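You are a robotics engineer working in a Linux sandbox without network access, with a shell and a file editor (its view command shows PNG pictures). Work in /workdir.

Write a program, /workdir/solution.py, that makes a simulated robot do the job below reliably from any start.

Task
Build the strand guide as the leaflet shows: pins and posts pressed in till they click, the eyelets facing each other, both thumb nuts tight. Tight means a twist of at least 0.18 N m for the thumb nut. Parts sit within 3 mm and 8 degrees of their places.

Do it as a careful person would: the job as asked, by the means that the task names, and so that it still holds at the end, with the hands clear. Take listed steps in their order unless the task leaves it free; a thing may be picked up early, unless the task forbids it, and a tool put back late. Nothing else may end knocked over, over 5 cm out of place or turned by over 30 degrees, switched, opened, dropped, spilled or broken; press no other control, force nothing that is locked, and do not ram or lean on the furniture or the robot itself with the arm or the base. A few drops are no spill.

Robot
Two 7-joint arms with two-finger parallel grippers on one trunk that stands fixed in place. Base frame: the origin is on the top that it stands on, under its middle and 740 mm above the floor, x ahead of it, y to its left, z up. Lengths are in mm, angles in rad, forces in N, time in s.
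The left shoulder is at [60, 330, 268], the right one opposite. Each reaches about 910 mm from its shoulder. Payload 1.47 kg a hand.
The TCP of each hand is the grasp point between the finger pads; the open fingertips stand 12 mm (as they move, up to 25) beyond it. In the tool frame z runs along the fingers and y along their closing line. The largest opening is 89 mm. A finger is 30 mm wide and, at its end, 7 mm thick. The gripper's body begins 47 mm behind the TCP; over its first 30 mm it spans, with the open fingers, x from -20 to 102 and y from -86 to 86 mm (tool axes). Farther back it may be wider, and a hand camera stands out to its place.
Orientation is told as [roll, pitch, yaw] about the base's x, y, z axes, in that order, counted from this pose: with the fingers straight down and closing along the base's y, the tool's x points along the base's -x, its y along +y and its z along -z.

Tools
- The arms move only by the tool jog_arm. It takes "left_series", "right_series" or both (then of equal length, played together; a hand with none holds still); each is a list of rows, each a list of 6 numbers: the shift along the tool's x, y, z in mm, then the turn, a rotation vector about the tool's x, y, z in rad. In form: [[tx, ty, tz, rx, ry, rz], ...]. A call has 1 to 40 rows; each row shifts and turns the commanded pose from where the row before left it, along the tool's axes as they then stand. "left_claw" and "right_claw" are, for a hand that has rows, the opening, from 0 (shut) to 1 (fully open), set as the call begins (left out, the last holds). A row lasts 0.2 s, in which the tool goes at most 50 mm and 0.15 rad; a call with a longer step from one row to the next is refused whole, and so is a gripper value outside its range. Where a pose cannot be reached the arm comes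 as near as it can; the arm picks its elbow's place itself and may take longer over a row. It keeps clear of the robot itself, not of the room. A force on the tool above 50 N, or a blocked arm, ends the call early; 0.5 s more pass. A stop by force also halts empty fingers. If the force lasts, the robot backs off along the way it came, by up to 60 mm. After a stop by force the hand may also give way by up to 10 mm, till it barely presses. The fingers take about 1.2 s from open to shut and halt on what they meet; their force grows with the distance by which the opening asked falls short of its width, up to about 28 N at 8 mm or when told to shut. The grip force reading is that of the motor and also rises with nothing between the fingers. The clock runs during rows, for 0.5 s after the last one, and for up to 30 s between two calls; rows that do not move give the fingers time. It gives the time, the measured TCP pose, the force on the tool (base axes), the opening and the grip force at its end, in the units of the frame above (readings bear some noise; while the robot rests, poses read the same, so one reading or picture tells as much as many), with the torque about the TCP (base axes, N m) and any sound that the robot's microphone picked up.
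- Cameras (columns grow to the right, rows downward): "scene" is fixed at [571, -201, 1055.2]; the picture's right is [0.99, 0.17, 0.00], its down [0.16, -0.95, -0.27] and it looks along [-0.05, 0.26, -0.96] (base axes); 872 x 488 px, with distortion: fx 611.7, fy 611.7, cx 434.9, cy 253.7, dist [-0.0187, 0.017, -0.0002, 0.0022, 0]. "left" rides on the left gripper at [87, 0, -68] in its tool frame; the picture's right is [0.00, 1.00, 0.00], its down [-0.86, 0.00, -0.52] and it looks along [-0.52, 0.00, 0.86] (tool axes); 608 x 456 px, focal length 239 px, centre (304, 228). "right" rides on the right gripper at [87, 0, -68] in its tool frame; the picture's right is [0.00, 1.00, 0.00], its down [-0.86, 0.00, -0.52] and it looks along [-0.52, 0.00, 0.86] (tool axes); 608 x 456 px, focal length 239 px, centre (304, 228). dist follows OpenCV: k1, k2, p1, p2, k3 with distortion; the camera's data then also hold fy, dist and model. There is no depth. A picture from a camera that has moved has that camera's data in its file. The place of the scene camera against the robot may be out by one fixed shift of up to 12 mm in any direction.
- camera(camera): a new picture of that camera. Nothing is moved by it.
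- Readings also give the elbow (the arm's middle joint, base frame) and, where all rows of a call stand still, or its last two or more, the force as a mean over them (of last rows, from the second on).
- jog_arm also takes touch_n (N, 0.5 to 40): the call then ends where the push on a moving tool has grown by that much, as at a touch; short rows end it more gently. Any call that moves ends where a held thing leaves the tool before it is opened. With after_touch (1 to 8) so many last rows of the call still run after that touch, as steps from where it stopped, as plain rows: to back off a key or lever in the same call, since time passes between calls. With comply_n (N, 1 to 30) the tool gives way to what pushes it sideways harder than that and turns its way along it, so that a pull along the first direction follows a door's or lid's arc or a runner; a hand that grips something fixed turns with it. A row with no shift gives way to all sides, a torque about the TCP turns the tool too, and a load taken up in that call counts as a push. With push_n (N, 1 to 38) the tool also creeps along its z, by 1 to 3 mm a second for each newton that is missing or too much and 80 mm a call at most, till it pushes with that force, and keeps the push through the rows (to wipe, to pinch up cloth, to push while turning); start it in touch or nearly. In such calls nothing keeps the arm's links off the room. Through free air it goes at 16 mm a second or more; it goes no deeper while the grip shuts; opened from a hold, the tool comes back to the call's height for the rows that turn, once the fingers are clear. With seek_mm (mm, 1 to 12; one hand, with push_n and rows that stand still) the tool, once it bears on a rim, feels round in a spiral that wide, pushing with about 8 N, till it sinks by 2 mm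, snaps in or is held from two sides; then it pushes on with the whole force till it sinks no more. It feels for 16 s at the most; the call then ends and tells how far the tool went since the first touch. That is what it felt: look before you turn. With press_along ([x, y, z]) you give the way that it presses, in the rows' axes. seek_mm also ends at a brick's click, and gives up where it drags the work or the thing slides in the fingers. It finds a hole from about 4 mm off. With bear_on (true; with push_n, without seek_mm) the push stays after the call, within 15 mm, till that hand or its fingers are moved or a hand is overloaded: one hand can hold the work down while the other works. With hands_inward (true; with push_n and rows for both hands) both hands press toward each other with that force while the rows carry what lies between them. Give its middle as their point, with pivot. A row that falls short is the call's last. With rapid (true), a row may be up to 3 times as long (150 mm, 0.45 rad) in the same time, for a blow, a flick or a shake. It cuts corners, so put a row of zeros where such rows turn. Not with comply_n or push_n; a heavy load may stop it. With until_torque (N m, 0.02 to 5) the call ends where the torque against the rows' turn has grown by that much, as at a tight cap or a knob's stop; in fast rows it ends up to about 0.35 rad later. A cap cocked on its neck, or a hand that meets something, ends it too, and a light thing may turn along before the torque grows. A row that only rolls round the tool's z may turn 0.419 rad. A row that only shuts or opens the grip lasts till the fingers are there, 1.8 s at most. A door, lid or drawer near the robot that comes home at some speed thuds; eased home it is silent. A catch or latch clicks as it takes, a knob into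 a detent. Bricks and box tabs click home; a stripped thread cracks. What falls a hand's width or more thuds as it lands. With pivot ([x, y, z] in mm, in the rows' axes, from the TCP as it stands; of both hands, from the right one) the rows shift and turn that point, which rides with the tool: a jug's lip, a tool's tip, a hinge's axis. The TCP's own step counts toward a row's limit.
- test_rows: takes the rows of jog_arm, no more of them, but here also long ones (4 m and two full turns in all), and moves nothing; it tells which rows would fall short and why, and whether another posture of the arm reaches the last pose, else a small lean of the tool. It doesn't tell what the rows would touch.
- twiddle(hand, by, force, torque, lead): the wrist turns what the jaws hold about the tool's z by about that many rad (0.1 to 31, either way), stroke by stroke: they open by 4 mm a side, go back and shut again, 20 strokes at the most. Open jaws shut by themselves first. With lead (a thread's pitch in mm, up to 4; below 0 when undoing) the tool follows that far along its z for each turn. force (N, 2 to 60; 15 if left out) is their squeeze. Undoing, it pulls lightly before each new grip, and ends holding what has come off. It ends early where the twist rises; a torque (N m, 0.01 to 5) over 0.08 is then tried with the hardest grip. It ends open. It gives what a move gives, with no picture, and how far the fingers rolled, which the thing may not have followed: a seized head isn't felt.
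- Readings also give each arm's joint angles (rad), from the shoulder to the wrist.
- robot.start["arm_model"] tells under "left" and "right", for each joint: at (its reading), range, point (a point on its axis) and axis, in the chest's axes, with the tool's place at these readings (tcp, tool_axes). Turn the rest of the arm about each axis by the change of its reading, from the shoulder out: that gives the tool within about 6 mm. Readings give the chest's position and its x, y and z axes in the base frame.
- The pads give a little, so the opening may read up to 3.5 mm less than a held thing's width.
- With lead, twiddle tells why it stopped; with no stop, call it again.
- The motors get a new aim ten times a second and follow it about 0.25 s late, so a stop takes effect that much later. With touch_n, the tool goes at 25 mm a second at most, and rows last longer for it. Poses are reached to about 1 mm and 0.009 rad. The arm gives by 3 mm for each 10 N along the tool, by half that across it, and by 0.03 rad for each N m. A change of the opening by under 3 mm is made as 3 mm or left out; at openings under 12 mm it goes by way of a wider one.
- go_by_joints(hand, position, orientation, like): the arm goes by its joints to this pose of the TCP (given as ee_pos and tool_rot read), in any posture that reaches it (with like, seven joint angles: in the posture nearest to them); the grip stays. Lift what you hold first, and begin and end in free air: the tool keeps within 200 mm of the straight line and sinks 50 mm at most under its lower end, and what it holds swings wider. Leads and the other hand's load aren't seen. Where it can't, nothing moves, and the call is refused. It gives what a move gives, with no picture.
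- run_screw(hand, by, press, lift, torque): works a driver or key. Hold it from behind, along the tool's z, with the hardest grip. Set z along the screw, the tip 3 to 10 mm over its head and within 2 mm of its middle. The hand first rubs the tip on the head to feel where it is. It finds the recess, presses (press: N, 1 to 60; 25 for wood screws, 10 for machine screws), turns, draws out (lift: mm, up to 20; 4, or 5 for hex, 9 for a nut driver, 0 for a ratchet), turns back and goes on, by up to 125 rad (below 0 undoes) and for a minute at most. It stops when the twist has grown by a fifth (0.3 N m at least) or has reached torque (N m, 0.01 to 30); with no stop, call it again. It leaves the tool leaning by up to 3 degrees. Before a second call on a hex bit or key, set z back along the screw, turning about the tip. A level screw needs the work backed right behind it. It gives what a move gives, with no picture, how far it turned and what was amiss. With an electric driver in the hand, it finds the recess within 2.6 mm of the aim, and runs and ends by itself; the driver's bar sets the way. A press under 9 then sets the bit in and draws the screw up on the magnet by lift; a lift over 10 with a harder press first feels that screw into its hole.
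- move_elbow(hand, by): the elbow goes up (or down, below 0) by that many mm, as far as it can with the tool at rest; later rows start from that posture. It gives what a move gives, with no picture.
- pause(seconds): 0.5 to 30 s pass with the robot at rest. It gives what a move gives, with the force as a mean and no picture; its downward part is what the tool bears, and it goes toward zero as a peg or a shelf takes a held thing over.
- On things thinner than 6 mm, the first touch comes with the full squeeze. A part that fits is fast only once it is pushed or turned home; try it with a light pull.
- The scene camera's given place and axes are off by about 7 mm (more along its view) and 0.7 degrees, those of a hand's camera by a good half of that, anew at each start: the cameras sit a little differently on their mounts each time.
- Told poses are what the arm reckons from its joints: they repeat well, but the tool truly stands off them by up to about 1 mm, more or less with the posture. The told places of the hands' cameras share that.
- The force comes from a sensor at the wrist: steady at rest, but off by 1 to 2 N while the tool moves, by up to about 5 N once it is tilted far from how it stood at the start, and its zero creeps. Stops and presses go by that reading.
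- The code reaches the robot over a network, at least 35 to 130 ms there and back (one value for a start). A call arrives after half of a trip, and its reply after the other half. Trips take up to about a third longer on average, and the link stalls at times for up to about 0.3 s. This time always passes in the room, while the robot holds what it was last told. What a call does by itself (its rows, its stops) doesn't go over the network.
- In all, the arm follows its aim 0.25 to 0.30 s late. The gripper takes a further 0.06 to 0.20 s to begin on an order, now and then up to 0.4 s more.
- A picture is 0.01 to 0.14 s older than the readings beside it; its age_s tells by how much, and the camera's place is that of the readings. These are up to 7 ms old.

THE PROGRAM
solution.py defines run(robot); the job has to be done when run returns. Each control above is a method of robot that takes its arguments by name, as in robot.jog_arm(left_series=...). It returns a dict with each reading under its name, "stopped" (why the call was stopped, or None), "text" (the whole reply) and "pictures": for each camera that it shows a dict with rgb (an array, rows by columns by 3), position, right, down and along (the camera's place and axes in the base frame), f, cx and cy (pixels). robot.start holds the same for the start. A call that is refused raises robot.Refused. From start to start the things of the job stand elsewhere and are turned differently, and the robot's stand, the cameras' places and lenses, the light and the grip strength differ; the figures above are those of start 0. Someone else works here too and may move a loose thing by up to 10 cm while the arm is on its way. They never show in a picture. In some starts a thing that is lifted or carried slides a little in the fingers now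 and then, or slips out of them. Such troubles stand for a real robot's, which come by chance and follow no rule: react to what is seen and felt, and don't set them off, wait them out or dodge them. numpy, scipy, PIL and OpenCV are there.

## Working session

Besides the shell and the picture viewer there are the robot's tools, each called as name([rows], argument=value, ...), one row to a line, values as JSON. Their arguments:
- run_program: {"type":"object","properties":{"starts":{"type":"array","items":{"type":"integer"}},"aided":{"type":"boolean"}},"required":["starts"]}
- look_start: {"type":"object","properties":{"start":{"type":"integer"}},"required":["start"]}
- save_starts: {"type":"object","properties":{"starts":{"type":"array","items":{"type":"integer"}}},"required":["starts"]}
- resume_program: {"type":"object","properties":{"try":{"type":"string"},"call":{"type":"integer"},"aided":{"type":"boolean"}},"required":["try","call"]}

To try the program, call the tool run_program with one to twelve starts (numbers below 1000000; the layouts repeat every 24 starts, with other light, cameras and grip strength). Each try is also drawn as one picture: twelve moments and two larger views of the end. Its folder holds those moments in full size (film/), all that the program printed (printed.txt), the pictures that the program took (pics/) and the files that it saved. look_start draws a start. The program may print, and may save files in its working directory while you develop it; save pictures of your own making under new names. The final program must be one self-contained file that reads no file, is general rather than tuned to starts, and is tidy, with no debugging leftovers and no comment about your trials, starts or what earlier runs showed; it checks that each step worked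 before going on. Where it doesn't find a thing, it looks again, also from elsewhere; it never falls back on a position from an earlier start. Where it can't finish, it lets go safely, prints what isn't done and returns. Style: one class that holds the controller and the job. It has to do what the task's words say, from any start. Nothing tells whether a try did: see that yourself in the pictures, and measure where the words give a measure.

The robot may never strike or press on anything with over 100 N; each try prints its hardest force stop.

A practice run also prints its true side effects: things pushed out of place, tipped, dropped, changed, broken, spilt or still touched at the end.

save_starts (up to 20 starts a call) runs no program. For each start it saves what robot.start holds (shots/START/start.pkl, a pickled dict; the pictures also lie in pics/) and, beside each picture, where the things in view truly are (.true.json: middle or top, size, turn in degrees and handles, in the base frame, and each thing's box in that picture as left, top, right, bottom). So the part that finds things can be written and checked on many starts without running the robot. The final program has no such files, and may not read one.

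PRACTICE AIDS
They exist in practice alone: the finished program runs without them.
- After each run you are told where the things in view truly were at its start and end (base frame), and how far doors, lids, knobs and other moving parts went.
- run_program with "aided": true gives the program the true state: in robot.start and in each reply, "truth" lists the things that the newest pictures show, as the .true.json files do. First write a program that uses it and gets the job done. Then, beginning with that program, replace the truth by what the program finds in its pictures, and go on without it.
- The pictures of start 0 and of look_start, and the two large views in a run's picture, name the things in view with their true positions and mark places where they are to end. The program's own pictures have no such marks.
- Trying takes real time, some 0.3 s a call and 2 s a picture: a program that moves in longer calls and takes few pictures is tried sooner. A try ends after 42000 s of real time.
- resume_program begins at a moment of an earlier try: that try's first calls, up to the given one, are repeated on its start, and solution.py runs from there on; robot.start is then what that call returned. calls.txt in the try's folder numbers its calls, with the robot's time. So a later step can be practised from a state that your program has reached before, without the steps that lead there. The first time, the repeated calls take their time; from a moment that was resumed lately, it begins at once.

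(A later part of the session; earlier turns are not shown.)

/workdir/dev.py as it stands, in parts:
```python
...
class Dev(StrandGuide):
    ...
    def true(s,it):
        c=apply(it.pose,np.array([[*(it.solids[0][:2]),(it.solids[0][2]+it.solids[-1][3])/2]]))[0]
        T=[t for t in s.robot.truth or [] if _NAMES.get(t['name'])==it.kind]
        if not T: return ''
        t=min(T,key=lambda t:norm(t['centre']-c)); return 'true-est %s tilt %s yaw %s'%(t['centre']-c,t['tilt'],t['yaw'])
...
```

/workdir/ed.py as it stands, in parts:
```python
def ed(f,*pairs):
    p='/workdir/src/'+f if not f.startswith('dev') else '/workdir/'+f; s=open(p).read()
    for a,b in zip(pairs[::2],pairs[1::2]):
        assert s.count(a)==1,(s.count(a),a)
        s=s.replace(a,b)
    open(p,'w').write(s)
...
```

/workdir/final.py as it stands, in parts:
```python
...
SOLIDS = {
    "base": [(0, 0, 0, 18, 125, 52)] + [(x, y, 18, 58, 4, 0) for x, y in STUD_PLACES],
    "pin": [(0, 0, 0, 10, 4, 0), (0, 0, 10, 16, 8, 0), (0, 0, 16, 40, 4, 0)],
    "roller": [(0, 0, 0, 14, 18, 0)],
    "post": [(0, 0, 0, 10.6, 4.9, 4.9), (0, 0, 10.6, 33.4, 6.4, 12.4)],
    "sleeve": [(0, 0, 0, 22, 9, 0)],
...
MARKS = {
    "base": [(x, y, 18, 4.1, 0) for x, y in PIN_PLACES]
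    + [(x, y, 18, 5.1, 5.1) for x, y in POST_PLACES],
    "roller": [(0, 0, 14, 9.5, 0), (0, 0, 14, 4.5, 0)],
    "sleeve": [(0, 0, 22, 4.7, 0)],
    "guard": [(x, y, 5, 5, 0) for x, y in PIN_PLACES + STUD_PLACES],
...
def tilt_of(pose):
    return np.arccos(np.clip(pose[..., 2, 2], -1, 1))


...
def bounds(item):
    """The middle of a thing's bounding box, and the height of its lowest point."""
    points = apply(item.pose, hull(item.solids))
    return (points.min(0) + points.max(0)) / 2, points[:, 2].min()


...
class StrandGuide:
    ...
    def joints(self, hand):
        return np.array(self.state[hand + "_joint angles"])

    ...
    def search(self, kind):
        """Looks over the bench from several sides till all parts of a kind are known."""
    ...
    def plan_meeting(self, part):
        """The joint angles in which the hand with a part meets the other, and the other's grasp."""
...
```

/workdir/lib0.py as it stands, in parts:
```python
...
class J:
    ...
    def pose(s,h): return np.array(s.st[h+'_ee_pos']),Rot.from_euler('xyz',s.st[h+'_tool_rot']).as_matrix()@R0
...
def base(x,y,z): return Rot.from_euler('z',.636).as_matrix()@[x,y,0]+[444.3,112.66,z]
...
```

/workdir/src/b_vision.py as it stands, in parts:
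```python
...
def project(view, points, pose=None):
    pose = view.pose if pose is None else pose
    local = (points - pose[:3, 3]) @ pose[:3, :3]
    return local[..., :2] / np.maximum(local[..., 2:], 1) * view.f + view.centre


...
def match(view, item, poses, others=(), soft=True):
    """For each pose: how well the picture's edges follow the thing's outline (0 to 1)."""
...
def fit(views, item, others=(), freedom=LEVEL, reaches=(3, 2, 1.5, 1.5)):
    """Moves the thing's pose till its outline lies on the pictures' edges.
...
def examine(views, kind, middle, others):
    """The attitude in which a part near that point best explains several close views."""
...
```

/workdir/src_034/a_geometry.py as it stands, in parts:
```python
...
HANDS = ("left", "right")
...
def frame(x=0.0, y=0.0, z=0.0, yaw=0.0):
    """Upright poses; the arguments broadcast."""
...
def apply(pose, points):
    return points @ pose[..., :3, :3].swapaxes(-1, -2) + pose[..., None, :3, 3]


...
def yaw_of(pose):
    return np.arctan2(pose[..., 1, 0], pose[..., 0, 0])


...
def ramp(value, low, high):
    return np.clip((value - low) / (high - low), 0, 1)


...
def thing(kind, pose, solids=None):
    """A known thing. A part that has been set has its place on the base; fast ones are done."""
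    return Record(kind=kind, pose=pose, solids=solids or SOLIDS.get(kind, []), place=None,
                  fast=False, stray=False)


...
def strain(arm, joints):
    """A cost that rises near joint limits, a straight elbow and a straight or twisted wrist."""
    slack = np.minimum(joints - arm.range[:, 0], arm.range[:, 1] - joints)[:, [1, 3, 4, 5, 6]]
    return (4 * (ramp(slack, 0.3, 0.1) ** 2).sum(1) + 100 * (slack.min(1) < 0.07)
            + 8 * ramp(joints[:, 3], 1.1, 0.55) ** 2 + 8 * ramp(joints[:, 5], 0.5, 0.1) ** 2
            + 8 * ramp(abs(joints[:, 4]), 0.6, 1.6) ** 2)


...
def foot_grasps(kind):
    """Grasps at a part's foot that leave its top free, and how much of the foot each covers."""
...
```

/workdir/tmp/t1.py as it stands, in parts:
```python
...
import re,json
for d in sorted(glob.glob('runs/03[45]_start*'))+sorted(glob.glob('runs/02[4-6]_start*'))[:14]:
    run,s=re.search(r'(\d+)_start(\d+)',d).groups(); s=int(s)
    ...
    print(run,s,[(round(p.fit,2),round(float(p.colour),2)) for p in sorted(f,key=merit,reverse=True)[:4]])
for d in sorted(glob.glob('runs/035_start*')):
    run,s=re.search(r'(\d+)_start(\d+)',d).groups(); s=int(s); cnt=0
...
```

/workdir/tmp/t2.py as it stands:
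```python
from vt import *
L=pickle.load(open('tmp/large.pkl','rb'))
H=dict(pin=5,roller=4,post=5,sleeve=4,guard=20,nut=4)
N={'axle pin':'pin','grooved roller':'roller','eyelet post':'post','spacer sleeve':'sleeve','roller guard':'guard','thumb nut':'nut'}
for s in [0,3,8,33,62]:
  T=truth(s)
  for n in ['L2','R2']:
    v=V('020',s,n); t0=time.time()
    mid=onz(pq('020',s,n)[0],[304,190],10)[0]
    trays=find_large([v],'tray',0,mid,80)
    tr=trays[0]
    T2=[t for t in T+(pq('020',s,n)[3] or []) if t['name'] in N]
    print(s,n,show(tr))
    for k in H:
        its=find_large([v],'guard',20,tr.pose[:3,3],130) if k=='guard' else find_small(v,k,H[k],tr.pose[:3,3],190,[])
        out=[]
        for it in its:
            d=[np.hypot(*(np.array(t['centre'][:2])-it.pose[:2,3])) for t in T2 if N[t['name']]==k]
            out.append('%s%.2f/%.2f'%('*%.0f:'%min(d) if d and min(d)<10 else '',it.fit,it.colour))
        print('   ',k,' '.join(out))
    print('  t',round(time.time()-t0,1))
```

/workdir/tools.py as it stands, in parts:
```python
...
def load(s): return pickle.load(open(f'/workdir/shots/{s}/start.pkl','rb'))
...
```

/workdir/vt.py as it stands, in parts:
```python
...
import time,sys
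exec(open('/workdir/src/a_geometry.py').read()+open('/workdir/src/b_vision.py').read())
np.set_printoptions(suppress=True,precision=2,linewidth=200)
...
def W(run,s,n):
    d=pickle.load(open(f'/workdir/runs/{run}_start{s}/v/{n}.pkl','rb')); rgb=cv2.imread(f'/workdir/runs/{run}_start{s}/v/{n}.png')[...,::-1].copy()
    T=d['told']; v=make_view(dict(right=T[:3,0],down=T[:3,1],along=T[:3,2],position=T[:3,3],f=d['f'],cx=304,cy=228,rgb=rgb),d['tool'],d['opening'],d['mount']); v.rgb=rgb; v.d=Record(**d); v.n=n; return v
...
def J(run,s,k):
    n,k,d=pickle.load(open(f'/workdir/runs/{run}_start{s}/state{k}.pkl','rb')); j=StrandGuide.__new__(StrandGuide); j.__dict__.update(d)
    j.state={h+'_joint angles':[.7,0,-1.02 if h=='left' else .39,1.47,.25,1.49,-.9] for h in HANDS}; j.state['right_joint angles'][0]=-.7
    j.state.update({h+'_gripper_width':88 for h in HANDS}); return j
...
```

```bash
cd /workdir; python3 - <<'E'
s=open('tmp/t1.py').read()
a=s.index('for d in sorted(glob.glob(\'runs/03[45]'); b=s.index("for d in sorted(glob.glob('runs/035_start*'))")
open('tmp/t2.py','w').write(s[:a]+s[b:])
E
OMP_NUM_THREADS=1 python3 - < tmp/t2.py; for s in 22 23; do awk '/==== step 15/,0' runs/035_start$s/log.txt | cut -c1-210 | grep -v "pause\|camera\|# base" | head -64 > tmp/l$s.txt; done; sed -n 18,50p tmp/l22.txt
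```

```text
13 812 None None (89, np.float64(0.55), 0.64, array([768.22, 193.7 ,  13.16]))
13 842 None None (90, np.float64(0.54), 0.66, array([769.45, 193.41,  12.77]))
13 851 None None None
13 866 None None None
13 893 None None None
22 919 [771.0, 193.0, 15.0] 0 (0, np.float64(0.66), 0.68, array([772.51, 192.22,  17.61]))
22 983 [539.0, -64.0, 11.0] 180 (0, np.float64(0.73), 0.67, array([539.22, -64.71,  10.58]))
23 784 [552.0, 257.0, 17.0] 68 (68, np.float64(0.39), 0.84, array([553.16, 255.95,  16.98]))
23 816 [626.0, 94.0, 9.0] 90 (88, np.float64(0.56), 0.7, array([626.7 ,  92.75,   9.05]))
23 917 [350.0, 220.0, 9.0] 90 (87, np.float64(0.49), 0.74, array([350.15, 219.53,   8.37]))
23 953 [540.0, 36.0, 9.0] 90 (89, np.float64(0.58), 0.69, array([540.13,  34.98,   8.83]))
[775.49 197.97  18.  ]
[756.67 185.83  18.  ]
1098 1660s jog_a r  [ 560.  -429.7  449.7] F[-1.   0.5  0.9] w30.0   
1099 1662s go_by l  [414.7 190.8 184.6] F[0.9 0.4 0.1] w88.5 [2.84, 0.33, -2.67, 2.5, 0.65, 0.98, -1.8]  
1102 1665s go_by l  [672.7 202.8 204.4] F[0.7 0.2 0. ] w88.5 [2.7, -0.47, -2.47, 1.7, 0.02, 0.83, -0.92]  
1105 1669s go_by l  [719.8 176.1 103.4] F[0.6 0.2 0. ] w88.5 [2.95, -1.02, -2.35, 1.08, -0.68, 1.29, 0.52]  
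1108 1673s go_by l  [749.4 170.2 106.7] F[ 0.6 -0.4  0.2] w88.5 [2.97, -0.96, -2.52, 1.13, -0.4, 1.04, 2.46]  
1111 1680s go_by l  [750.5 181.5 106.6] F[ 0.7  0.4 -0.4] w88.5 [2.94, -1.07, -2.25, 1.08, -0.99, 1.26, -1.79]  
# stray nut [744.4 176.7  18. ] tilt 180 fit 0.50 col 0.96 true tilt 180 err (0.9 -0.9 4.1)
# INSPECT ["nut", 1104, [1107, 1110, 1113], [744.432031261066, 176.69034594809997, 18.0], [744.0, 180.0, 12.0], 180, 70.0]
# plan nut(744.9 179.1 24.1 180.0° f0.50) left True cost 16.9 lean 0.17 head -20 pass
1114 1693s jog_a l {'claw': 0.38} [750.5 181.5 106.4] F[ 0.4  0.3 -0.6] w33.4   
1115 1696s go_by l  [754.1 175.9 130.5] F[ 0.3  0.1 -0.4] w33.4 [2.93, -0.95, -2.4, 1.14, -0.64, 1.09, 0.15]  
1117 1698s move_ l {'by': 100} [753.8 176.  130.1] F[ 0.5 -0.1 -0.3] w33.4   
1118 1699s jog_a l  [753.6 176.4  87.1] F[ 0.4 -0.2  0. ] w33.4   
1119 1700s move_ l {'by': 100} [753.7 176.3  87.6] F[ 0.6  0.1 -0.5] w33.4   
1120 1701s jog_a l  [753.9 175.8  76. ] F[ 0.7 -0.2 -0.2] w33.4   
1121 1703s jog_a l {'touch': 8} [753.5 175.6  60.2] F[ 0.8 -0.5  0. ] w33.4 [2.93, -1.04, -2.44, 1.2, -0.7, 0.96, 0.19]  
1122 1704s move_ l {'by': 100} [753.5 176.   60.9] F[ 0.6 -0.1 -0.5] w33.4   
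1123 1705s jog_a l {'touch': 8} [753.5 176.   45.9] F[ 0.7  0.1 -0.2] w33.4 [3.01, -1.01, -2.6, 1.22, -0.55, 0.88, 0.13]  
1124 1707s jog_a l {'claw': 0.0} [753.6 176.1  46.1] F[ 1.   0.6 -0.2] w16.0   
1125 1709s jog_a l  [753.3 176.2 130.4] F[ 0.4  0.1 -0.7] w16.0   
1126 1710s go_by l  [697.1 347.8 529. ] F[ 0.8  0.4 -1.1] w16.0 [2.84, -0.31, -2.79, 1.0, -0.07, 1.3, 0.03]  
1127 1711s go_by l  [593.2 329.5 703.1] F[ 0.8 -0.2 -0.5] w16.0 [2.64, -0.0, -2.64, 1.0, -0.0, 1.31, 0.0]  
1128 1713s go_by l  [443.3 303.5 839.3] F[ 0.1 -0.2 -0.9] w16.0 [2.82, 0.31, -2.9, 1.0, 0.09, 1.3, -0.04]  
1129 1714s go_by l  [466.6 251.6 818.1] F[ 0.5  0.  -0.8] w16.0 [2.64, 0.3, -2.61, 1.01, -0.04, 1.3, 0.02]  
1130 1715s go_by l  [508.  215.6 778.3] F[ 0.6 -0.5 -1. ] w16.0 [2.17, 0.33, -2.22, 1.01, 0.06, 1.29, -0.03]  
1131 1716s go_by l  [557.7 199.2 725.2] F[ 0.  -0.2 -1.2] w16.0 [1.86, 0.3, -1.86, 1.01, 0.01, 1.29, 0.0]  
1132 1718s go_by l  [608.8 204.6 666. ] F[ 0.7  0.2 -0.8] w16.0 [1.46, 0.3, -1.46, 1.0, 0.01, 1.3, -0.0]  
1133 1719s go_by l  [649.4 226.5 609.2] F[ 0.3 -0.2 -1.1] w16.0 [1.06, 0.29, -1.03, 1.0, -0.03, 1.3, 0.01]  
1134 1720s go_by l  [677.8 258.3 563.8] F[ 0.3  0.  -1.1] w16.0 [0.68, 0.3, -0.66, 0.99, -0.01, 1.31, 0.01]  
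1135 1722s jog_a r {'claw': 0.47} [ 559.9 -429.7  449.7] F[-0.9  0.5  1.3] w42.2   
# meet cost 11.4 par 0.0 [0.26, 0.58, -0.0, 2.38, 2.27, 2.42, -0.78]
1136 go_by_joints REFUSED it found no way there; nothing moved
1137 1727s go_by l  [461.3  21.8 278.5] F[ 0.6  0.  -0.6] w15.6 [0.46, 0.44, -0.32, 1.68, 1.13, 1.86, -0.39]  
```

```bash
cd /workdir; sed -n 50,64p tmp/l22.txt; python3 - <<'E'
import glob,re,pickle
d=pickle.load(open('shots/0/start.pkl','rb')); print(d['arm_model']['left']['range'])
seen=set()
for f in sorted(glob.glob('runs/03[2-5]_start*/log.txt')):
    L=open(f).read().split('\n')
    for i,l in enumerate(L):
        if l.startswith('# meet'):
            seg=[]
            for m in L[i+1:i+30]:
                if 'TROUBLE' in m: seg.append('T:'+m[10:30]); break
                if "'claw': 0.0" in m: seg.append('ok'); break
                if 'REFUSED' in m: seg.append('R')
                elif 'go_by' in m: seg.append(m.split()[3])
            tk=[re.search(r'w[\d.]+ (\[.*\])',m).group(1) for m in L[i+1:i+len(seg)+3] if 'go_by' in m and 'REFUSED' not in m]
            key=l+str(seg)
            if key not in seen and ('R' in seg or seg[-1]!='ok'): print(f[5:16],l[7:],seg,tk[-1:])
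            seen.add(key)
print(len(seen))
E
```

```text
1137 1727s go_by l  [461.3  21.8 278.5] F[ 0.6  0.  -0.6] w15.6 [0.46, 0.44, -0.32, 1.68, 1.13, 1.86, -0.39]  
1138 go_by_joints REFUSED it found no way there; nothing moved
1139 go_by_joints REFUSED it found no way there; nothing moved
# TROUBLE the hands cannot meet
1140 1728s jog_a l  [461.6  22.1 278.6] F[ 0.6  0.  -0.7] w15.6   
1141 1729s jog_a r  [ 559.8 -429.9  449.8] F[-1.   0.5  1.2] w42.2   
1142 1732s go_by l  [396.2 186.8 184.6] F[ 0.9 -0.6 -0.7] w15.6 [0.28, -0.45, -0.01, 2.68, 0.46, 0.74, -1.26]  
1145 1734s jog_a r {'claw': 0.47} [ 559.9 -429.7  449.8] F[-0.9  0.6  1. ] w42.2   
# meet cost 11.4 par 0.0 [0.26, 0.58, -0.0, 2.38, 2.27, 2.42, -0.78]
1146 go_by_joints REFUSED it found no way there; nothing moved
1147 1738s go_by l  [296.5  14.7 214.8] F[ 0.8  0.  -0.7] w15.6 [0.28, 0.07, -0.02, 2.53, 1.36, 1.58, -1.02]  
1148 go_by_joints REFUSED it found no way there; nothing moved
1149 go_by_joints REFUSED it found no way there; nothing moved
# TROUBLE the hands cannot meet
1150 1740s jog_a l  [296.7  14.9 214.7] F[ 0.4 -0.1 -0.6] w15.6   
[[-3.05433, 3.05433], [-2.02458, 2.05949], [-3.05433, 3.05433], [-0.05236, 3.15905], [-3.05433, 3.05433], [-1.65806, 3.10669], [-3.05433, 3.05433]]
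033_start16 cost 20.0 par 1.0 [0.17, 0.74, 0.0, 1.46, 0.95, 2.08, -2.66] ['R', 'r', 'r', 'l', 'ok'] ['[0.96, 0.08, 0.02, 1.63, -0.29, 1.41, -2.73]']
035_start13 cost 17.8 par 1.0 [1.13, 0.08, -0.0, 2.13, -1.02, 1.09, -1.87] ['R', 'l', 'l', 'r', 'ok'] ['[0.12, 0.63, 0.01, 1.16, 0.7, 2.04, 0.2]']
035_start13 cost 17.8 par 1.0 [0.64, -0.03, -0.0, 2.15, 0.52, 0.84, 2.56] ['R', 'l', 'l', 'r', 'ok'] ['[-0.03, 0.61, 0.03, 1.44, 0.88, 1.98, 1.15]']
035_start22 cost 17.3 par 1.0 [0.38, 0.74, -0.0, 1.27, 0.83, 1.92, 1.19] ['R', 'l', 'l', 'r', 'ok'] ['[0.36, -0.54, 0.03, 2.4, 0.53, 0.94, 2.72]']
035_start22 cost 17.4 par 1.0 [0.37, 0.74, -0.0, 1.27, 0.83, 1.93, 1.18] ['R', 'l', 'l', 'r', 'ok'] ['[0.36, -0.54, 0.03, 2.4, 0.52, 0.94, 2.71]']
035_start22 cost 11.4 par 0.0 [0.26, 0.58, -0.0, 2.38, 2.27, 2.42, -0.78] ['R', 'l', 'R', 'R', 'T:the hands cannot mee'] ['[0.46, 0.44, -0.32, 1.68, 1.13, 1.86, -0.39]']
035_start23 cost 17.8 par 1.0 [1.13, 0.07, -0.0, 2.13, -1.02, 1.09, -1.87] ['R', 'l', 'l', 'r', 'ok'] ['[0.12, 0.64, 0.01, 1.16, 0.7, 2.04, 0.2]']
035_start23 cost 3.8 par 0.0 [1.13, 0.08, -0.0, 2.13, -1.02, 1.09, -1.87] ['R', 'l', 'l', 'r', 'ok'] ['[0.12, 0.63, 0.03, 1.18, 0.69, 2.02, -1.37]']
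035_start23 cost 3.8 par 0.0 [1.13, 0.08, -0.0, 2.13, -1.02, 1.09, -1.86] ['R', 'l', 'l', 'r', 'ok'] ['[0.11, 0.63, 0.04, 1.18, 0.7, 2.03, -1.37]']
035_start23 cost 3.8 par 0.0 [1.13, 0.07, -0.0, 2.14, -1.02, 1.08, -1.86] ['R', 'l', 'l', 'r', 'ok'] ['[0.15, 0.62, -0.03, 1.19, 0.71, 2.03, -1.39]']
39
```

```bash
cd /workdir; python3 - <<'E'
from ed import *
ed('a_geometry.py','''            + 8 * ramp(abs(joints[:, 4]), 0.6, 1.6) ** 2)''','''            + 8 * ramp(abs(joints[:, 4]), 0.6, 1.6) ** 2 + 40 * ramp(joints[:, 5], 2.1, 2.4) ** 2)''',
'a straight elbow and a straight or twisted wrist','a straight elbow and an awkward wrist')
E
cat > tmp/t3.py <<'E'
exec(open('vt.py').read())
import re
from multiprocessing import Pool
cases=[]
for d in sorted(glob.glob('runs/03[35]_start*')):
    run,s=re.search(r'(\d+)_start(\d+)',d).groups(); s=int(s)
    L=open(d+'/log.txt').read().split('\n'); got=set()
    cases.append((run,s))
def helds(kind):
    G,sh=foot_grasps(kind); out=[]
    for want in ((1.57,4.71) if kind!='nut' else (3.14,)):
        lean=np.arctan2(G[:,0,2],-G[:,2,2])%(2*np.pi); k=(abs(lean-want)-sh*0.3).argmin(); out.append(inv(G[k]))
    return out
def work(a):
    run,s=a; j=J(run,s,sorted(int(f.split('state')[1][:-4]) for f in glob.glob(f'runs/{run}_start{s}/state*.pkl'))[0]); out=[]
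    for P in PL:
        globals()['MEETING_PLACES']=[apply(j.base.pose,np.array([P],float))[0]] if P[2]>0 else [(430, -40, 220), (520, 0, 260), (450, 40, 340)]
        c=[]
        for kind,hand in (('pin','left'),('pin','right'),('nut','left')):
            for h in helds(kind)[:2]:
                p=thing(kind,frame()); p.hand=hand; p.held=h; p.width=16
                for hh in HANDS: j.state[hh+'_joint angles']=[.58,0,-.9,1.47,.24,1.48,-.9] if hh=='left' else [-.26,0,-.05,1.47,.24,1.48,-.9]
                c.append(min(99,round(j.plan_meeting(p).cost)))
        out.append(c)
    return s,j.base.pose[:2,3].round(),np.degrees(yaw_of(j.base.pose)).round(),out
PL=[(0,0,0),(0,-60,150),(0,-60,200),(0,-100,150),(0,-100,200),(-100,-70,170),(100,-70,170),(0,-70,260),(0,-140,170)]
print(os.cpu_count(),cases)
with Pool(4) as p:
    for s,b,y,out in p.map(work,cases[:8]):
        print(s,b,y)
        for P,c in zip(PL,out): print('   ',P,c)
E
time OMP_NUM_THREADS=1 python3 - < tmp/t3.py
```

```text
2 [('033', 16), ('033', 17), ('033', 19), ('033', 21), ('035', 13), ('035', 14), ('035', 20), ('035', 22), ('035', 23), ('035', 4)]
16 [456. 134.] 36.0
    (0, 0, 0) [23, 4, 23, 2, 15]
    (0, -60, 150) [24, 4, 26, 3, 27]
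    (0, -60, 200) [25, 7, 25, 3, 23]
    (0, -100, 150) [26, 7, 26, 3, 23]
    (0, -100, 200) [25, 5, 25, 4, 18]
    (-100, -70, 170) [23, 3, 22, 2, 18]
    (100, -70, 170) [31, 10, 29, 10, 38]
    (0, -70, 260) [26, 9, 25, 4, 20]
    (0, -140, 170) [26, 7, 24, 3, 17]
17 [435. 126.] 48.0
    (0, 0, 0) [23, 4, 22, 2, 13]
    (0, -60, 150) [23, 3, 23, 3, 20]
    (0, -60, 200) [23, 3, 23, 3, 21]
    (0, -100, 150) [23, 4, 23, 3, 19]
    (0, -100, 200) [23, 3, 23, 4, 18]
    (-100, -70, 170) [22, 3, 22, 2, 18]
    (100, -70, 170) [24, 5, 24, 8, 23]
    (0, -70, 260) [24, 4, 24, 4, 18]
    (0, -140, 170) [23, 4, 23, 3, 16]
19 [433. 104.] 87.0
    (0, 0, 0) [22, 4, 22, 2, 13]
    (0, -60, 150) [22, 2, 22, 3, 13]
    (0, -60, 200) [22, 3, 23, 4, 14]
    (0, -100, 150) [22, 2, 23, 4, 15]
    (0, -100, 200) [22, 3, 23, 4, 13]
    (-100, -70, 170) [23, 3, 22, 2, 12]
    (100, -70, 170) [22, 2, 23, 4, 14]
    (0, -70, 260) [23, 3, 24, 5, 13]
    (0, -140, 170) [22, 3, 23, 4, 13]
21 [366. 108.] 61.0
    (0, 0, 0) [23, 4, 23, 2, 14]
    (0, -60, 150) [23, 3, 22, 3, 26]
    (0, -60, 200) [24, 4, 23, 2, 24]
    (0, -100, 150) [23, 4, 24, 3, 23]
    (0, -100, 200) [24, 4, 25, 2, 20]
    (-100, -70, 170) [22, 2, 22, 2, 17]
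    (100, -70, 170) [25, 6, 27, 5, 42]
    (0, -70, 260) [24, 5, 25, 3, 21]
    (0, -140, 170) [25, 5, 25, 3, 19]
13 [445. 162.] 45.0
    (0, 0, 0) [23, 4, 22, 2, 13]
    (0, -60, 150) [24, 5, 23, 3, 23]
    (0, -60, 200) [25, 6, 24, 4, 24]
    (0, -100, 150) [24, 5, 24, 4, 22]
    (0, -100, 200) [25, 5, 24, 4, 21]
    (-100, -70, 170) [23, 3, 22, 2, 19]
    (100, -70, 170) [27, 7, 26, 10, 27]
    (0, -70, 260) [25, 6, 24, 5, 22]
    (0, -140, 170) [24, 5, 23, 4, 19]
14 [421. 123.] 45.0
    (0, 0, 0) [22, 4, 22, 2, 15]
    (0, -60, 150) [21, 2, 22, 3, 19]
    (0, -60, 200) [22, 3, 23, 3, 18]
    (0, -100, 150) [21, 2, 22, 3, 19]
    (0, -100, 200) [22, 3, 23, 3, 20]
    (-100, -70, 170) [22, 2, 22, 2, 21]
    (100, -70, 170) [22, 2, 23, 3, 19]
    (0, -70, 260) [23, 3, 24, 4, 21]
    (0, -140, 170) [22, 3, 23, 3, 20]
20 [444. 120.] 54.0
    (0, 0, 0) [22, 4, 22, 2, 13]
    (0, -60, 150) [23, 3, 23, 3, 20]
    (0, -60, 200) [23, 3, 23, 3, 19]
    (0, -100, 150) [23, 4, 24, 3, 18]
    (0, -100, 200) [23, 4, 23, 4, 16]
    (-100, -70, 170) [23, 3, 22, 2, 15]
    (100, -70, 170) [24, 4, 24, 8, 22]
    (0, -70, 260) [24, 4, 24, 5, 16]
    (0, -140, 170) [23, 4, 23, 3, 17]
22 [414. 136.] 50.0
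    (0, 0, 0) [23, 4, 22, 2, 13]
    (0, -60, 150) [23, 3, 23, 3, 20]
    (0, -60, 200) [23, 3, 24, 3, 20]
    (0, -100, 150) [23, 3, 23, 3, 20]
    (0, -100, 200) [23, 3, 23, 3, 18]
    (-100, -70, 170) [23, 3, 22, 2, 19]
    (100, -70, 170) [24, 5, 25, 6, 20]
    (0, -70, 260) [24, 4, 24, 4, 19]
    (0, -140, 170) [23, 4, 23, 3, 17]
real	3m41.447s
user	7m13.992s
sys	0m2.824s
```

```bash
cd /workdir; awk '/==== step 16/,0' runs/035_start23/log.txt | grep -v "pause\|camera\|# base\|go_by" | cut -c1-200 | sed -n 8,62p; cat > tmp/t1.py <<'E'
exec(open('vt.py').read())
import json
l=[l for l in open('runs/035_start23/log.txt') if l.startswith('# INSPECT ["nut"')][-1]
kind,n,views,spot,c,tilt,yaw=json.loads(l[10:]); ims=[]
for k in views:
    v=W('035',23,k); u=project(v,np.array(spot)).astype(int); ims.append(cv2.resize(v.rgb[u[1]-50:u[1]+50,u[0]-50:u[0]+50],None,fx=4,fy=4,interpolation=cv2.INTER_CUBIC))
cv2.imwrite('tmp/o.png',np.hstack(ims)[...,::-1])
E
OMP_NUM_THREADS=1 python3 - < tmp/t1.py
```

```text
1253 1971s jog_a l {'touch': 8} [823.  348.2  50.8] F[-0.8  1.7 -1.5] w42.0 [2.85, -1.01, -2.82, 1.24, 0.1, 0.5, -0.77]  
1254 1972s move_ l {'by': 100} [823.  348.   50.8] F[-0.7  1.8 -1.8] w42.0   
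1255 1973s jog_a l {'touch': 8} [823.  348.1  36.3] F[-0.8  2.  -1.6] w42.0 [2.81, -1.06, -2.75, 1.23, -0.0, 0.48, -0.72]  
1256 1974s jog_a l {'claw': 0.0} [822.9 348.   36.1] F[-0.5  1.9 -1.7] w26.8   
1257 1976s move_ l {'by': 100} [822.9 347.9  36.1] F[-0.7  1.5 -1.4] w26.8   
1258 1977s jog_a l  [822.8 348.1 130.3] F[-0.6  1.9 -2.2] w26.8   
# dropping nut
1261 1982s jog_a l {'claw': 1.0} [762.4 297.2 133.6] F[-0.6  1.  -1. ] w88.7   heard: thud
# TROUBLE the nut has left the fingers
1262 1983s jog_a l  [762.2 297.  133.4] F[-0.9  0.9 -1.1] w88.7   
1263 1984s jog_a r  [ 560.3 -430.   450.4] F[-0.3  0.7  1. ] w40.9   
# stray nut [701.3 282.2  18. ] tilt 31 fit 0.47 col 0.89 None None
# INSPECT ["nut", 1269, [1272, 1275, 1278], [701.2895459324615, 282.217090945907, 18.0], null, null, null]
# plan nut(706.4 282.4 8.7 160.1° f0.47) left True cost 6.1 lean 0.01 head 132 set
1279 2009s jog_a l {'claw': 0.47} [705.2 289.  106. ] F[-0.8  0.4 -0.5] w42.0   
1282 2017s jog_a l  [694.  287.8  79.9] F[-0.9  0.5 -0.8] w42.0   
1283 2018s jog_a l  [694.6 287.9  67.5] F[-1.   0.7 -0.6] w42.0   
1284 2020s jog_a l {'touch': 8} [694.6 287.6  52.8] F[-0.9  0.8 -0.5] w42.0 [2.79, -0.78, -2.57, 1.59, -0.74, 0.86, 2.85]  
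1285 2021s jog_a l {'touch': 8} [694.3 287.7  37.5] F[-0.8  0.7 -0.6] w42.0 [2.8, -0.81, -2.58, 1.59, -0.76, 0.84, 2.86]  
1286 2023s jog_a l {'claw': 0.0} [694.3 287.8  37.6] F[-0.5  0.9 -0.4] w26.8   
1287 2024s jog_a l  [694.5 287.2 130.1] F[-0.8  0.6 -1.3] w26.8   
1291 2029s jog_a l  [363.3  93.5 101.9] F[-0.6  0.9 -2.3] w26.8   
1293 2030s jog_a l  [365.9  86.8  98.4] F[-0.7  1.1 -2.4] w26.8   
1294 2032s jog_a l {'touch': 3} [366.2  87.1  85.5] F[-0.7  0.9 -1.6] w26.8  stopped in row 9 (left hand): F changed by as much as was asked 
1295 2033s jog_a l  [366.   87.3  90.1] F[-0.7  1.1 -2.4] w26.8   
1296 2034s jog_a l  [362.4  93.4  90.9] F[-0.7  1.1 -2.4] w26.8   
1297 2035s jog_a l  [364.   93.3  90.4] F[-0.8  1.1 -2.1] w26.8   
1298 2036s jog_a l  [363.   94.   90.5] F[-0.7  1.2 -2.4] w26.8   
# load nut(366.7 95.4 70.3 59.2° f0.47) true-est [116.3  95.5 -25.3] tilt 0 yaw 156.0
# feed level 79.9
1299 2038s jog_a l {'touch': 4} [362.8  93.9  83.6] F[-0.8  1.  -2.3] w26.8  stopped in row 5 (left hand): F changed by as much as was asked 
1300 2039s jog_a l  [362.5  93.7  81.8] F[-0.8  1.1 -2.2] w26.8   
1301 2040s jog_a l  [362.6  93.8  80.4] F[-1.3  0.8 -1.8] w26.8   
1302 2041s jog_a l {'touch': 4} [362.3  93.7  76.4] F[-1.5  0.7 -2. ] w26.8   
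1303 2042s jog_a l  [362.3  93.7  76.4] F[-1.5  1.  -2.1] w26.8   
1304 2043s jog_a l {'claw': 0.43} [362.3  93.7  76.4] F[-0.7  1.1 -1.7] w37.6   
1305 2045s jog_a l  [361.7  93.7 130.2] F[-0.6  1.  -1.8] w37.6   
1306 2046s jog_a l {'claw': 0.43} [361.8  93.6 130.1] F[-0.6  0.9 -1.9] w37.6   
1309 2050s jog_a l  [366.8  95.  109.8] F[-1.1  0.3  0. ] w37.6   
1311 2051s jog_a l  [366.2  95.1 101.7] F[-1.2  0.5 -0.1] w37.6   
1312 2052s jog_a l {'touch': 8} [366.5  95.   91.6] F[-1.1  0.5 -0.1] w37.6 [2.58, 0.12, -1.92, 2.52, 0.18, 0.67, -0.01]  
1313 2054s jog_a l {'touch': 8} [366.5  95.7  81.6] F[-1.2  0.5 -0.3] w37.6 [2.53, 0.05, -1.87, 2.53, 0.08, 0.63, 0.06]  
1314 2105s twidd l {'by': 15.0} [365.6  95.9  81.7] F[-1.3  0.5 -0.2] w24.9   fingers rolled: 14.992 | strokes: 6
1315 2110s jog_a l  [368.   94.4  80.5] F[-1.1  0.2  6.5] w25.3   
1316 2161s twidd l {'by': 15.0} [365.3  96.5  82.1] F[-1.   0.6 -0.5] w24.9   fingers rolled: 14.992 | strokes: 6
1317 2165s jog_a l  [369.5  94.1  80.4] F[ 0.9 -0.4  8.1] w24.9   
1318 2217s twidd l {'by': 15.0} [367.4  97.2  82.4] F[-1.1  0.3 -0.6] w24.9   fingers rolled: 14.992 | strokes: 6
1319 2221s jog_a l  [367.8  95.   79.9] F[0.2 0.4 5.9] w25.6   
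1320 2273s twidd l {'by': 15.0} [366.5  97.3  81.7] F[-0.8  0.5 -0.5] w24.9   fingers rolled: 14.992 | strokes: 6
1321 2278s jog_a l  [367.   95.1  80.6] F[-0.6  0.6  6.3] w24.3   
1322 2330s twidd l {'by': 15.0} [368.1  96.   82.7] F[-0.8  0.4 -0.3] w24.9   fingers rolled: 14.992 | strokes: 6
1323 2334s jog_a l  [368.1  93.7  80.3] F[ 0.9 -0.3  7. ] w25.3   
1324 2386s twidd l {'by': 15.0} [366.1  96.8  82.8] F[-0.7  0.5 -0.3] w24.9   fingers rolled: 14.992 | strokes: 6
1325 2391s jog_a l  [368.6  94.3  80.3] F[0.9 0.1 6.6] w24.3   
# TROUBLE the nut does not get tight
```

View /workdir/tmp/o.png

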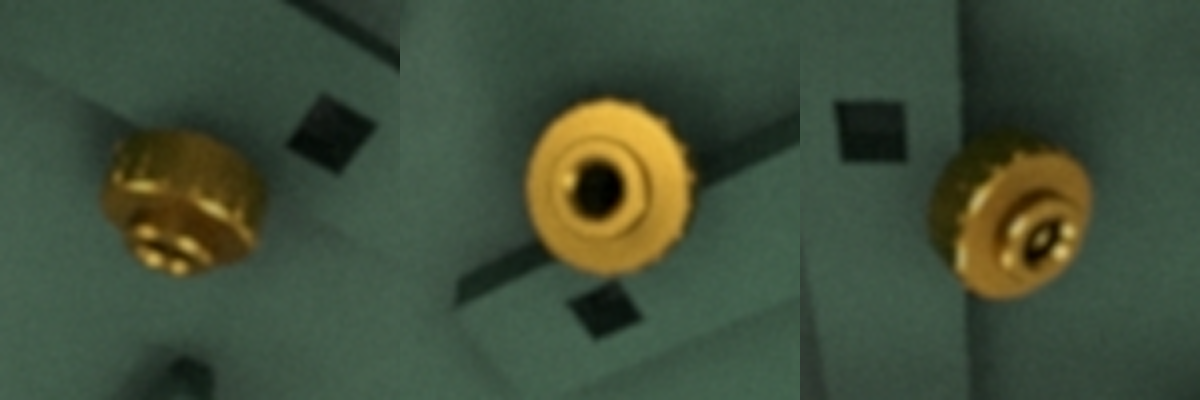

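```bash
cd /workdir; cat > tmp/t1.py <<'E'
exec(open('vt.py').read())
import json
cases=[]
for d in sorted(glob.glob('runs/03[2-5]_start*')):
    run,s=d[5:8],int(d.split('start')[1])
    for l in open(d+'/log.txt'):
        if l.startswith('# INSPECT ["nut"'): cases.append((run,s,*json.loads(l[10:])))
rows=[]
for run,s,kind,n,views,spot,c,tilt,yaw in cases:
    print(run,s,views,c,tilt,yaw); ims=[]
    for k in views:
        v=W(run,s,k); u=project(v,np.array(spot)).astype(int); ims.append(cv2.resize(v.rgb[u[1]-35:u[1]+35,u[0]-35:u[0]+35],None,fx=4,fy=4,interpolation=cv2.INTER_CUBIC))
    rows.append(np.hstack(ims))
cv2.imwrite('tmp/o.png',np.vstack(rows)[...,::-1])
import json,glob
t=json.load(open(glob.glob('shots/0/pics/*scene*.true.json')[0])); print([x for x in (t if isinstance(t,list) else t['things']) if 'nut' in x['name']][:1])
E
OMP_NUM_THREADS=1 python3 - < tmp/t1.py
```

```text
035 22 [1107, 1110, 1113] [744.0, 180.0, 12.0] 180 70.0
035 23 [1127, 1130, 1133] [530.0, 234.0, 13.0] 90 16.0
035 23 [1159, 1162, 1165] [622.0, 92.0, 13.0] 90 -12.0
035 23 [1272, 1275, 1278] None None None
[{'name': 'thumb nut', 'centre': [731.0, 155.0, 12.0], 'size': [27.0, 27.0, 16.0], 'yaw': 49.0, 'tilt': 0, 'foot_top_z': [4.0, 20.0], 'box': [556, 228, 572, 244]}]
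```

View /workdir/tmp/o.png

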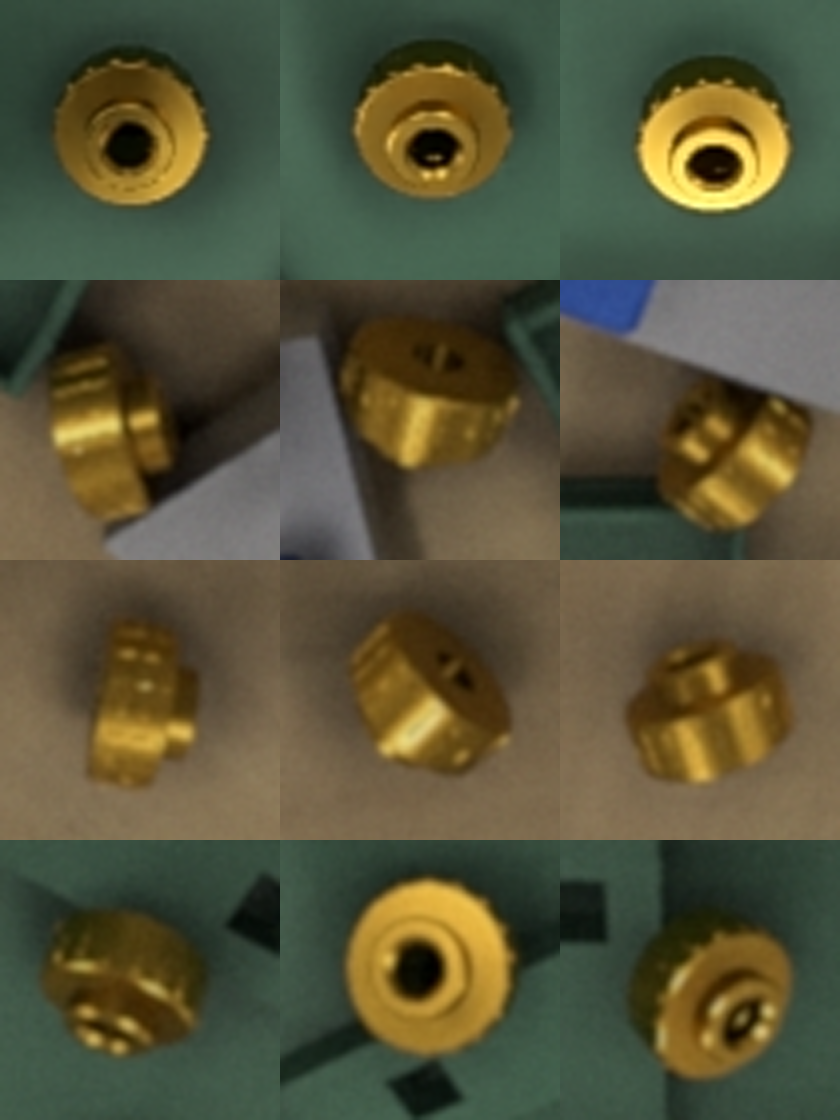

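```bash
cd /workdir; cat > tmp/t1.py <<'E'
exec(open('vt.py').read())
cases=[(22,[1107,1110,1113],(744,180,12),np.pi),(23,[1127,1130,1133],(530,234,13),np.pi/2),(23,[1159,1162,1165],(622,92,13),np.pi/2),(23,[1272,1275,1278],(701,284,16),2.6)]
VS=[[W('035',s,k) for k in ks] for s,ks,_,_ in cases]
MARKS['nut']=[(0,0,16,4,0),(0,0,0,4,0)]
SOLIDS['nut']=[(0,0,0,5,7,0),(0,0,5,16,13.3,0)]
best=[]
for vs,(s,ks,c,t) in zip(VS,cases):
    o=examine(vs,'nut',np.array(c,float),[]); o.sort(key=merit,reverse=True); best.append(o[0])
    print([(round(np.degrees(tilt_of(p.pose))),round(p.fit,2)) for p in o[:5]],bounds(o[0])[0])
for r in (6.5,7,7.5,8):
  for h in (4,4.5,5,5.5,6):
    f=[]
    for vs,b in zip(VS,best):
        it=thing('nut',b.pose.copy(),[(0,0,0,h,r,0),(0,0,h,16,13.3,0)]); fit(vs,it,(),(5,5,5,.15,.15,0),(2,1.5,1.5)); f.append(np.mean([match(v,it,it.pose[None],soft=False)[0] for v in vs]))
    print(r,h,np.round(f,2),round(np.mean(f),3))
E
OMP_NUM_THREADS=1 python3 - < tmp/t1.py; awk '/==== step 15/,/==== step 16/' runs/035_start23/log.txt | grep "^# [plmsTc]\|'claw': 0.0" | cut -c1-150
```

```text
[(0, np.float64(0.58)), (180, np.float64(0.55)), (174, np.float64(0.5)), (27, np.float64(0.44)), (27, np.float64(0.43))] [745.04 179.05   9.58]
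[(90, np.float64(0.31)), (90, np.float64(0.31)), (0, np.float64(0.2)), (118, np.float64(0.17)), (30, np.float64(0.17))] [529.72 234.    14.16]
[(91, np.float64(0.35)), (87, np.float64(0.31)), (0, np.float64(0.25)), (180, np.float64(0.2)), (28, np.float64(0.21))] [623.2   91.23  13.33]
[(32, np.float64(0.47)), (149, np.float64(0.45)), (149, np.float64(0.45)), (37, np.float64(0.45)), (0, np.float64(0.39))] [701.63 285.27  16.27]
6.5 4 [0.58 0.32 0.35 0.47] 0.432
6.5 4.5 [0.59 0.33 0.37 0.49] 0.444
6.5 5 [0.58 0.33 0.38 0.5 ] 0.445
6.5 5.5 [0.58 0.31 0.38 0.5 ] 0.442
6.5 6 [0.58 0.29 0.36 0.51] 0.432
7 4 [0.58 0.33 0.36 0.48] 0.435
7 4.5 [0.59 0.34 0.37 0.49] 0.446
7 5 [0.58 0.34 0.38 0.5 ] 0.448
7 5.5 [0.58 0.33 0.38 0.5 ] 0.445
7 6 [0.58 0.31 0.36 0.51] 0.436
7.5 4 [0.58 0.33 0.37 0.48] 0.437
7.5 4.5 [0.59 0.34 0.38 0.49] 0.447
7.5 5 [0.58 0.34 0.38 0.5 ] 0.448
7.5 5.5 [0.58 0.32 0.38 0.5 ] 0.444
7.5 6 [0.58 0.31 0.35 0.5 ] 0.435
8 4 [0.58 0.32 0.36 0.48] 0.434
8 4.5 [0.59 0.33 0.37 0.49] 0.443
8 5 [0.58 0.33 0.38 0.5 ] 0.445
8 5.5 [0.58 0.32 0.37 0.5 ] 0.442
8 6 [0.58 0.3  0.35 0.51] 0.433
# plan nut(729.9 182.0 4.0 0.0° f0.71) left True cost 2.5 lean -0.20 head -170 set
# TROUBLE the nut is not where it was
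# plan nut(752.4 230.5 4.0 0.0° f0.72) left True cost 3.8 lean -0.20 head 120 set
1111 1615s jog_a l {'claw': 0.0} [752.  231.7  33.8] F[-0.8  0.8  0.2] w26.8   
# TROUBLE the nut has left the fingers
# stray nut [532.7 229.6  14. ] tilt 80 fit 0.20 col 0.95 true tilt 90 err (-0.4 0.7 2.2)
# plan nut(532.9 226.5 11.8 103.7° f0.20) left True cost 39.2 lean 0.35 head 17 free
1141 1663s jog_a l {'claw': 0.0} [534.6 235.   37.8] F[-0.2  0.8 -0.6] w16.0   
# TROUBLE the nut had to be laid in the open first
# stray nut [622.9  91.1  14. ] tilt 93 fit 0.24 col 0.94 true tilt 90 err (1.3 -1.2 -0.0)
# plan nut(621.0 82.5 14.0 -100.7° f0.24) left True cost 15.0 lean 0.04 head -101 pass
1173 1715s jog_a l {'claw': 0.0} [619.4  74.   36.2] F[-0.9  0.5  0.4] w15.6   
# meet cost 3.8 par 0.0 [1.13, 0.07, -0.0, 2.14, -1.02, 1.08, -1.86]
1194 1748s jog_a r {'claw': 0.0} [452.  -55.6 238.1] F[-1.4  0.2  1.5] w26.8   
# load nut(483.6 189.4 69.8 178.7° f0.24) true-est [-0.6  0.6  2.2] tilt 3 yaw 168.0
# confirm nut(483.3 189.8 45.0 38.7° f0.24) true-est [-0.3  1.2  0. ] tilt 0 yaw 156.0 
```

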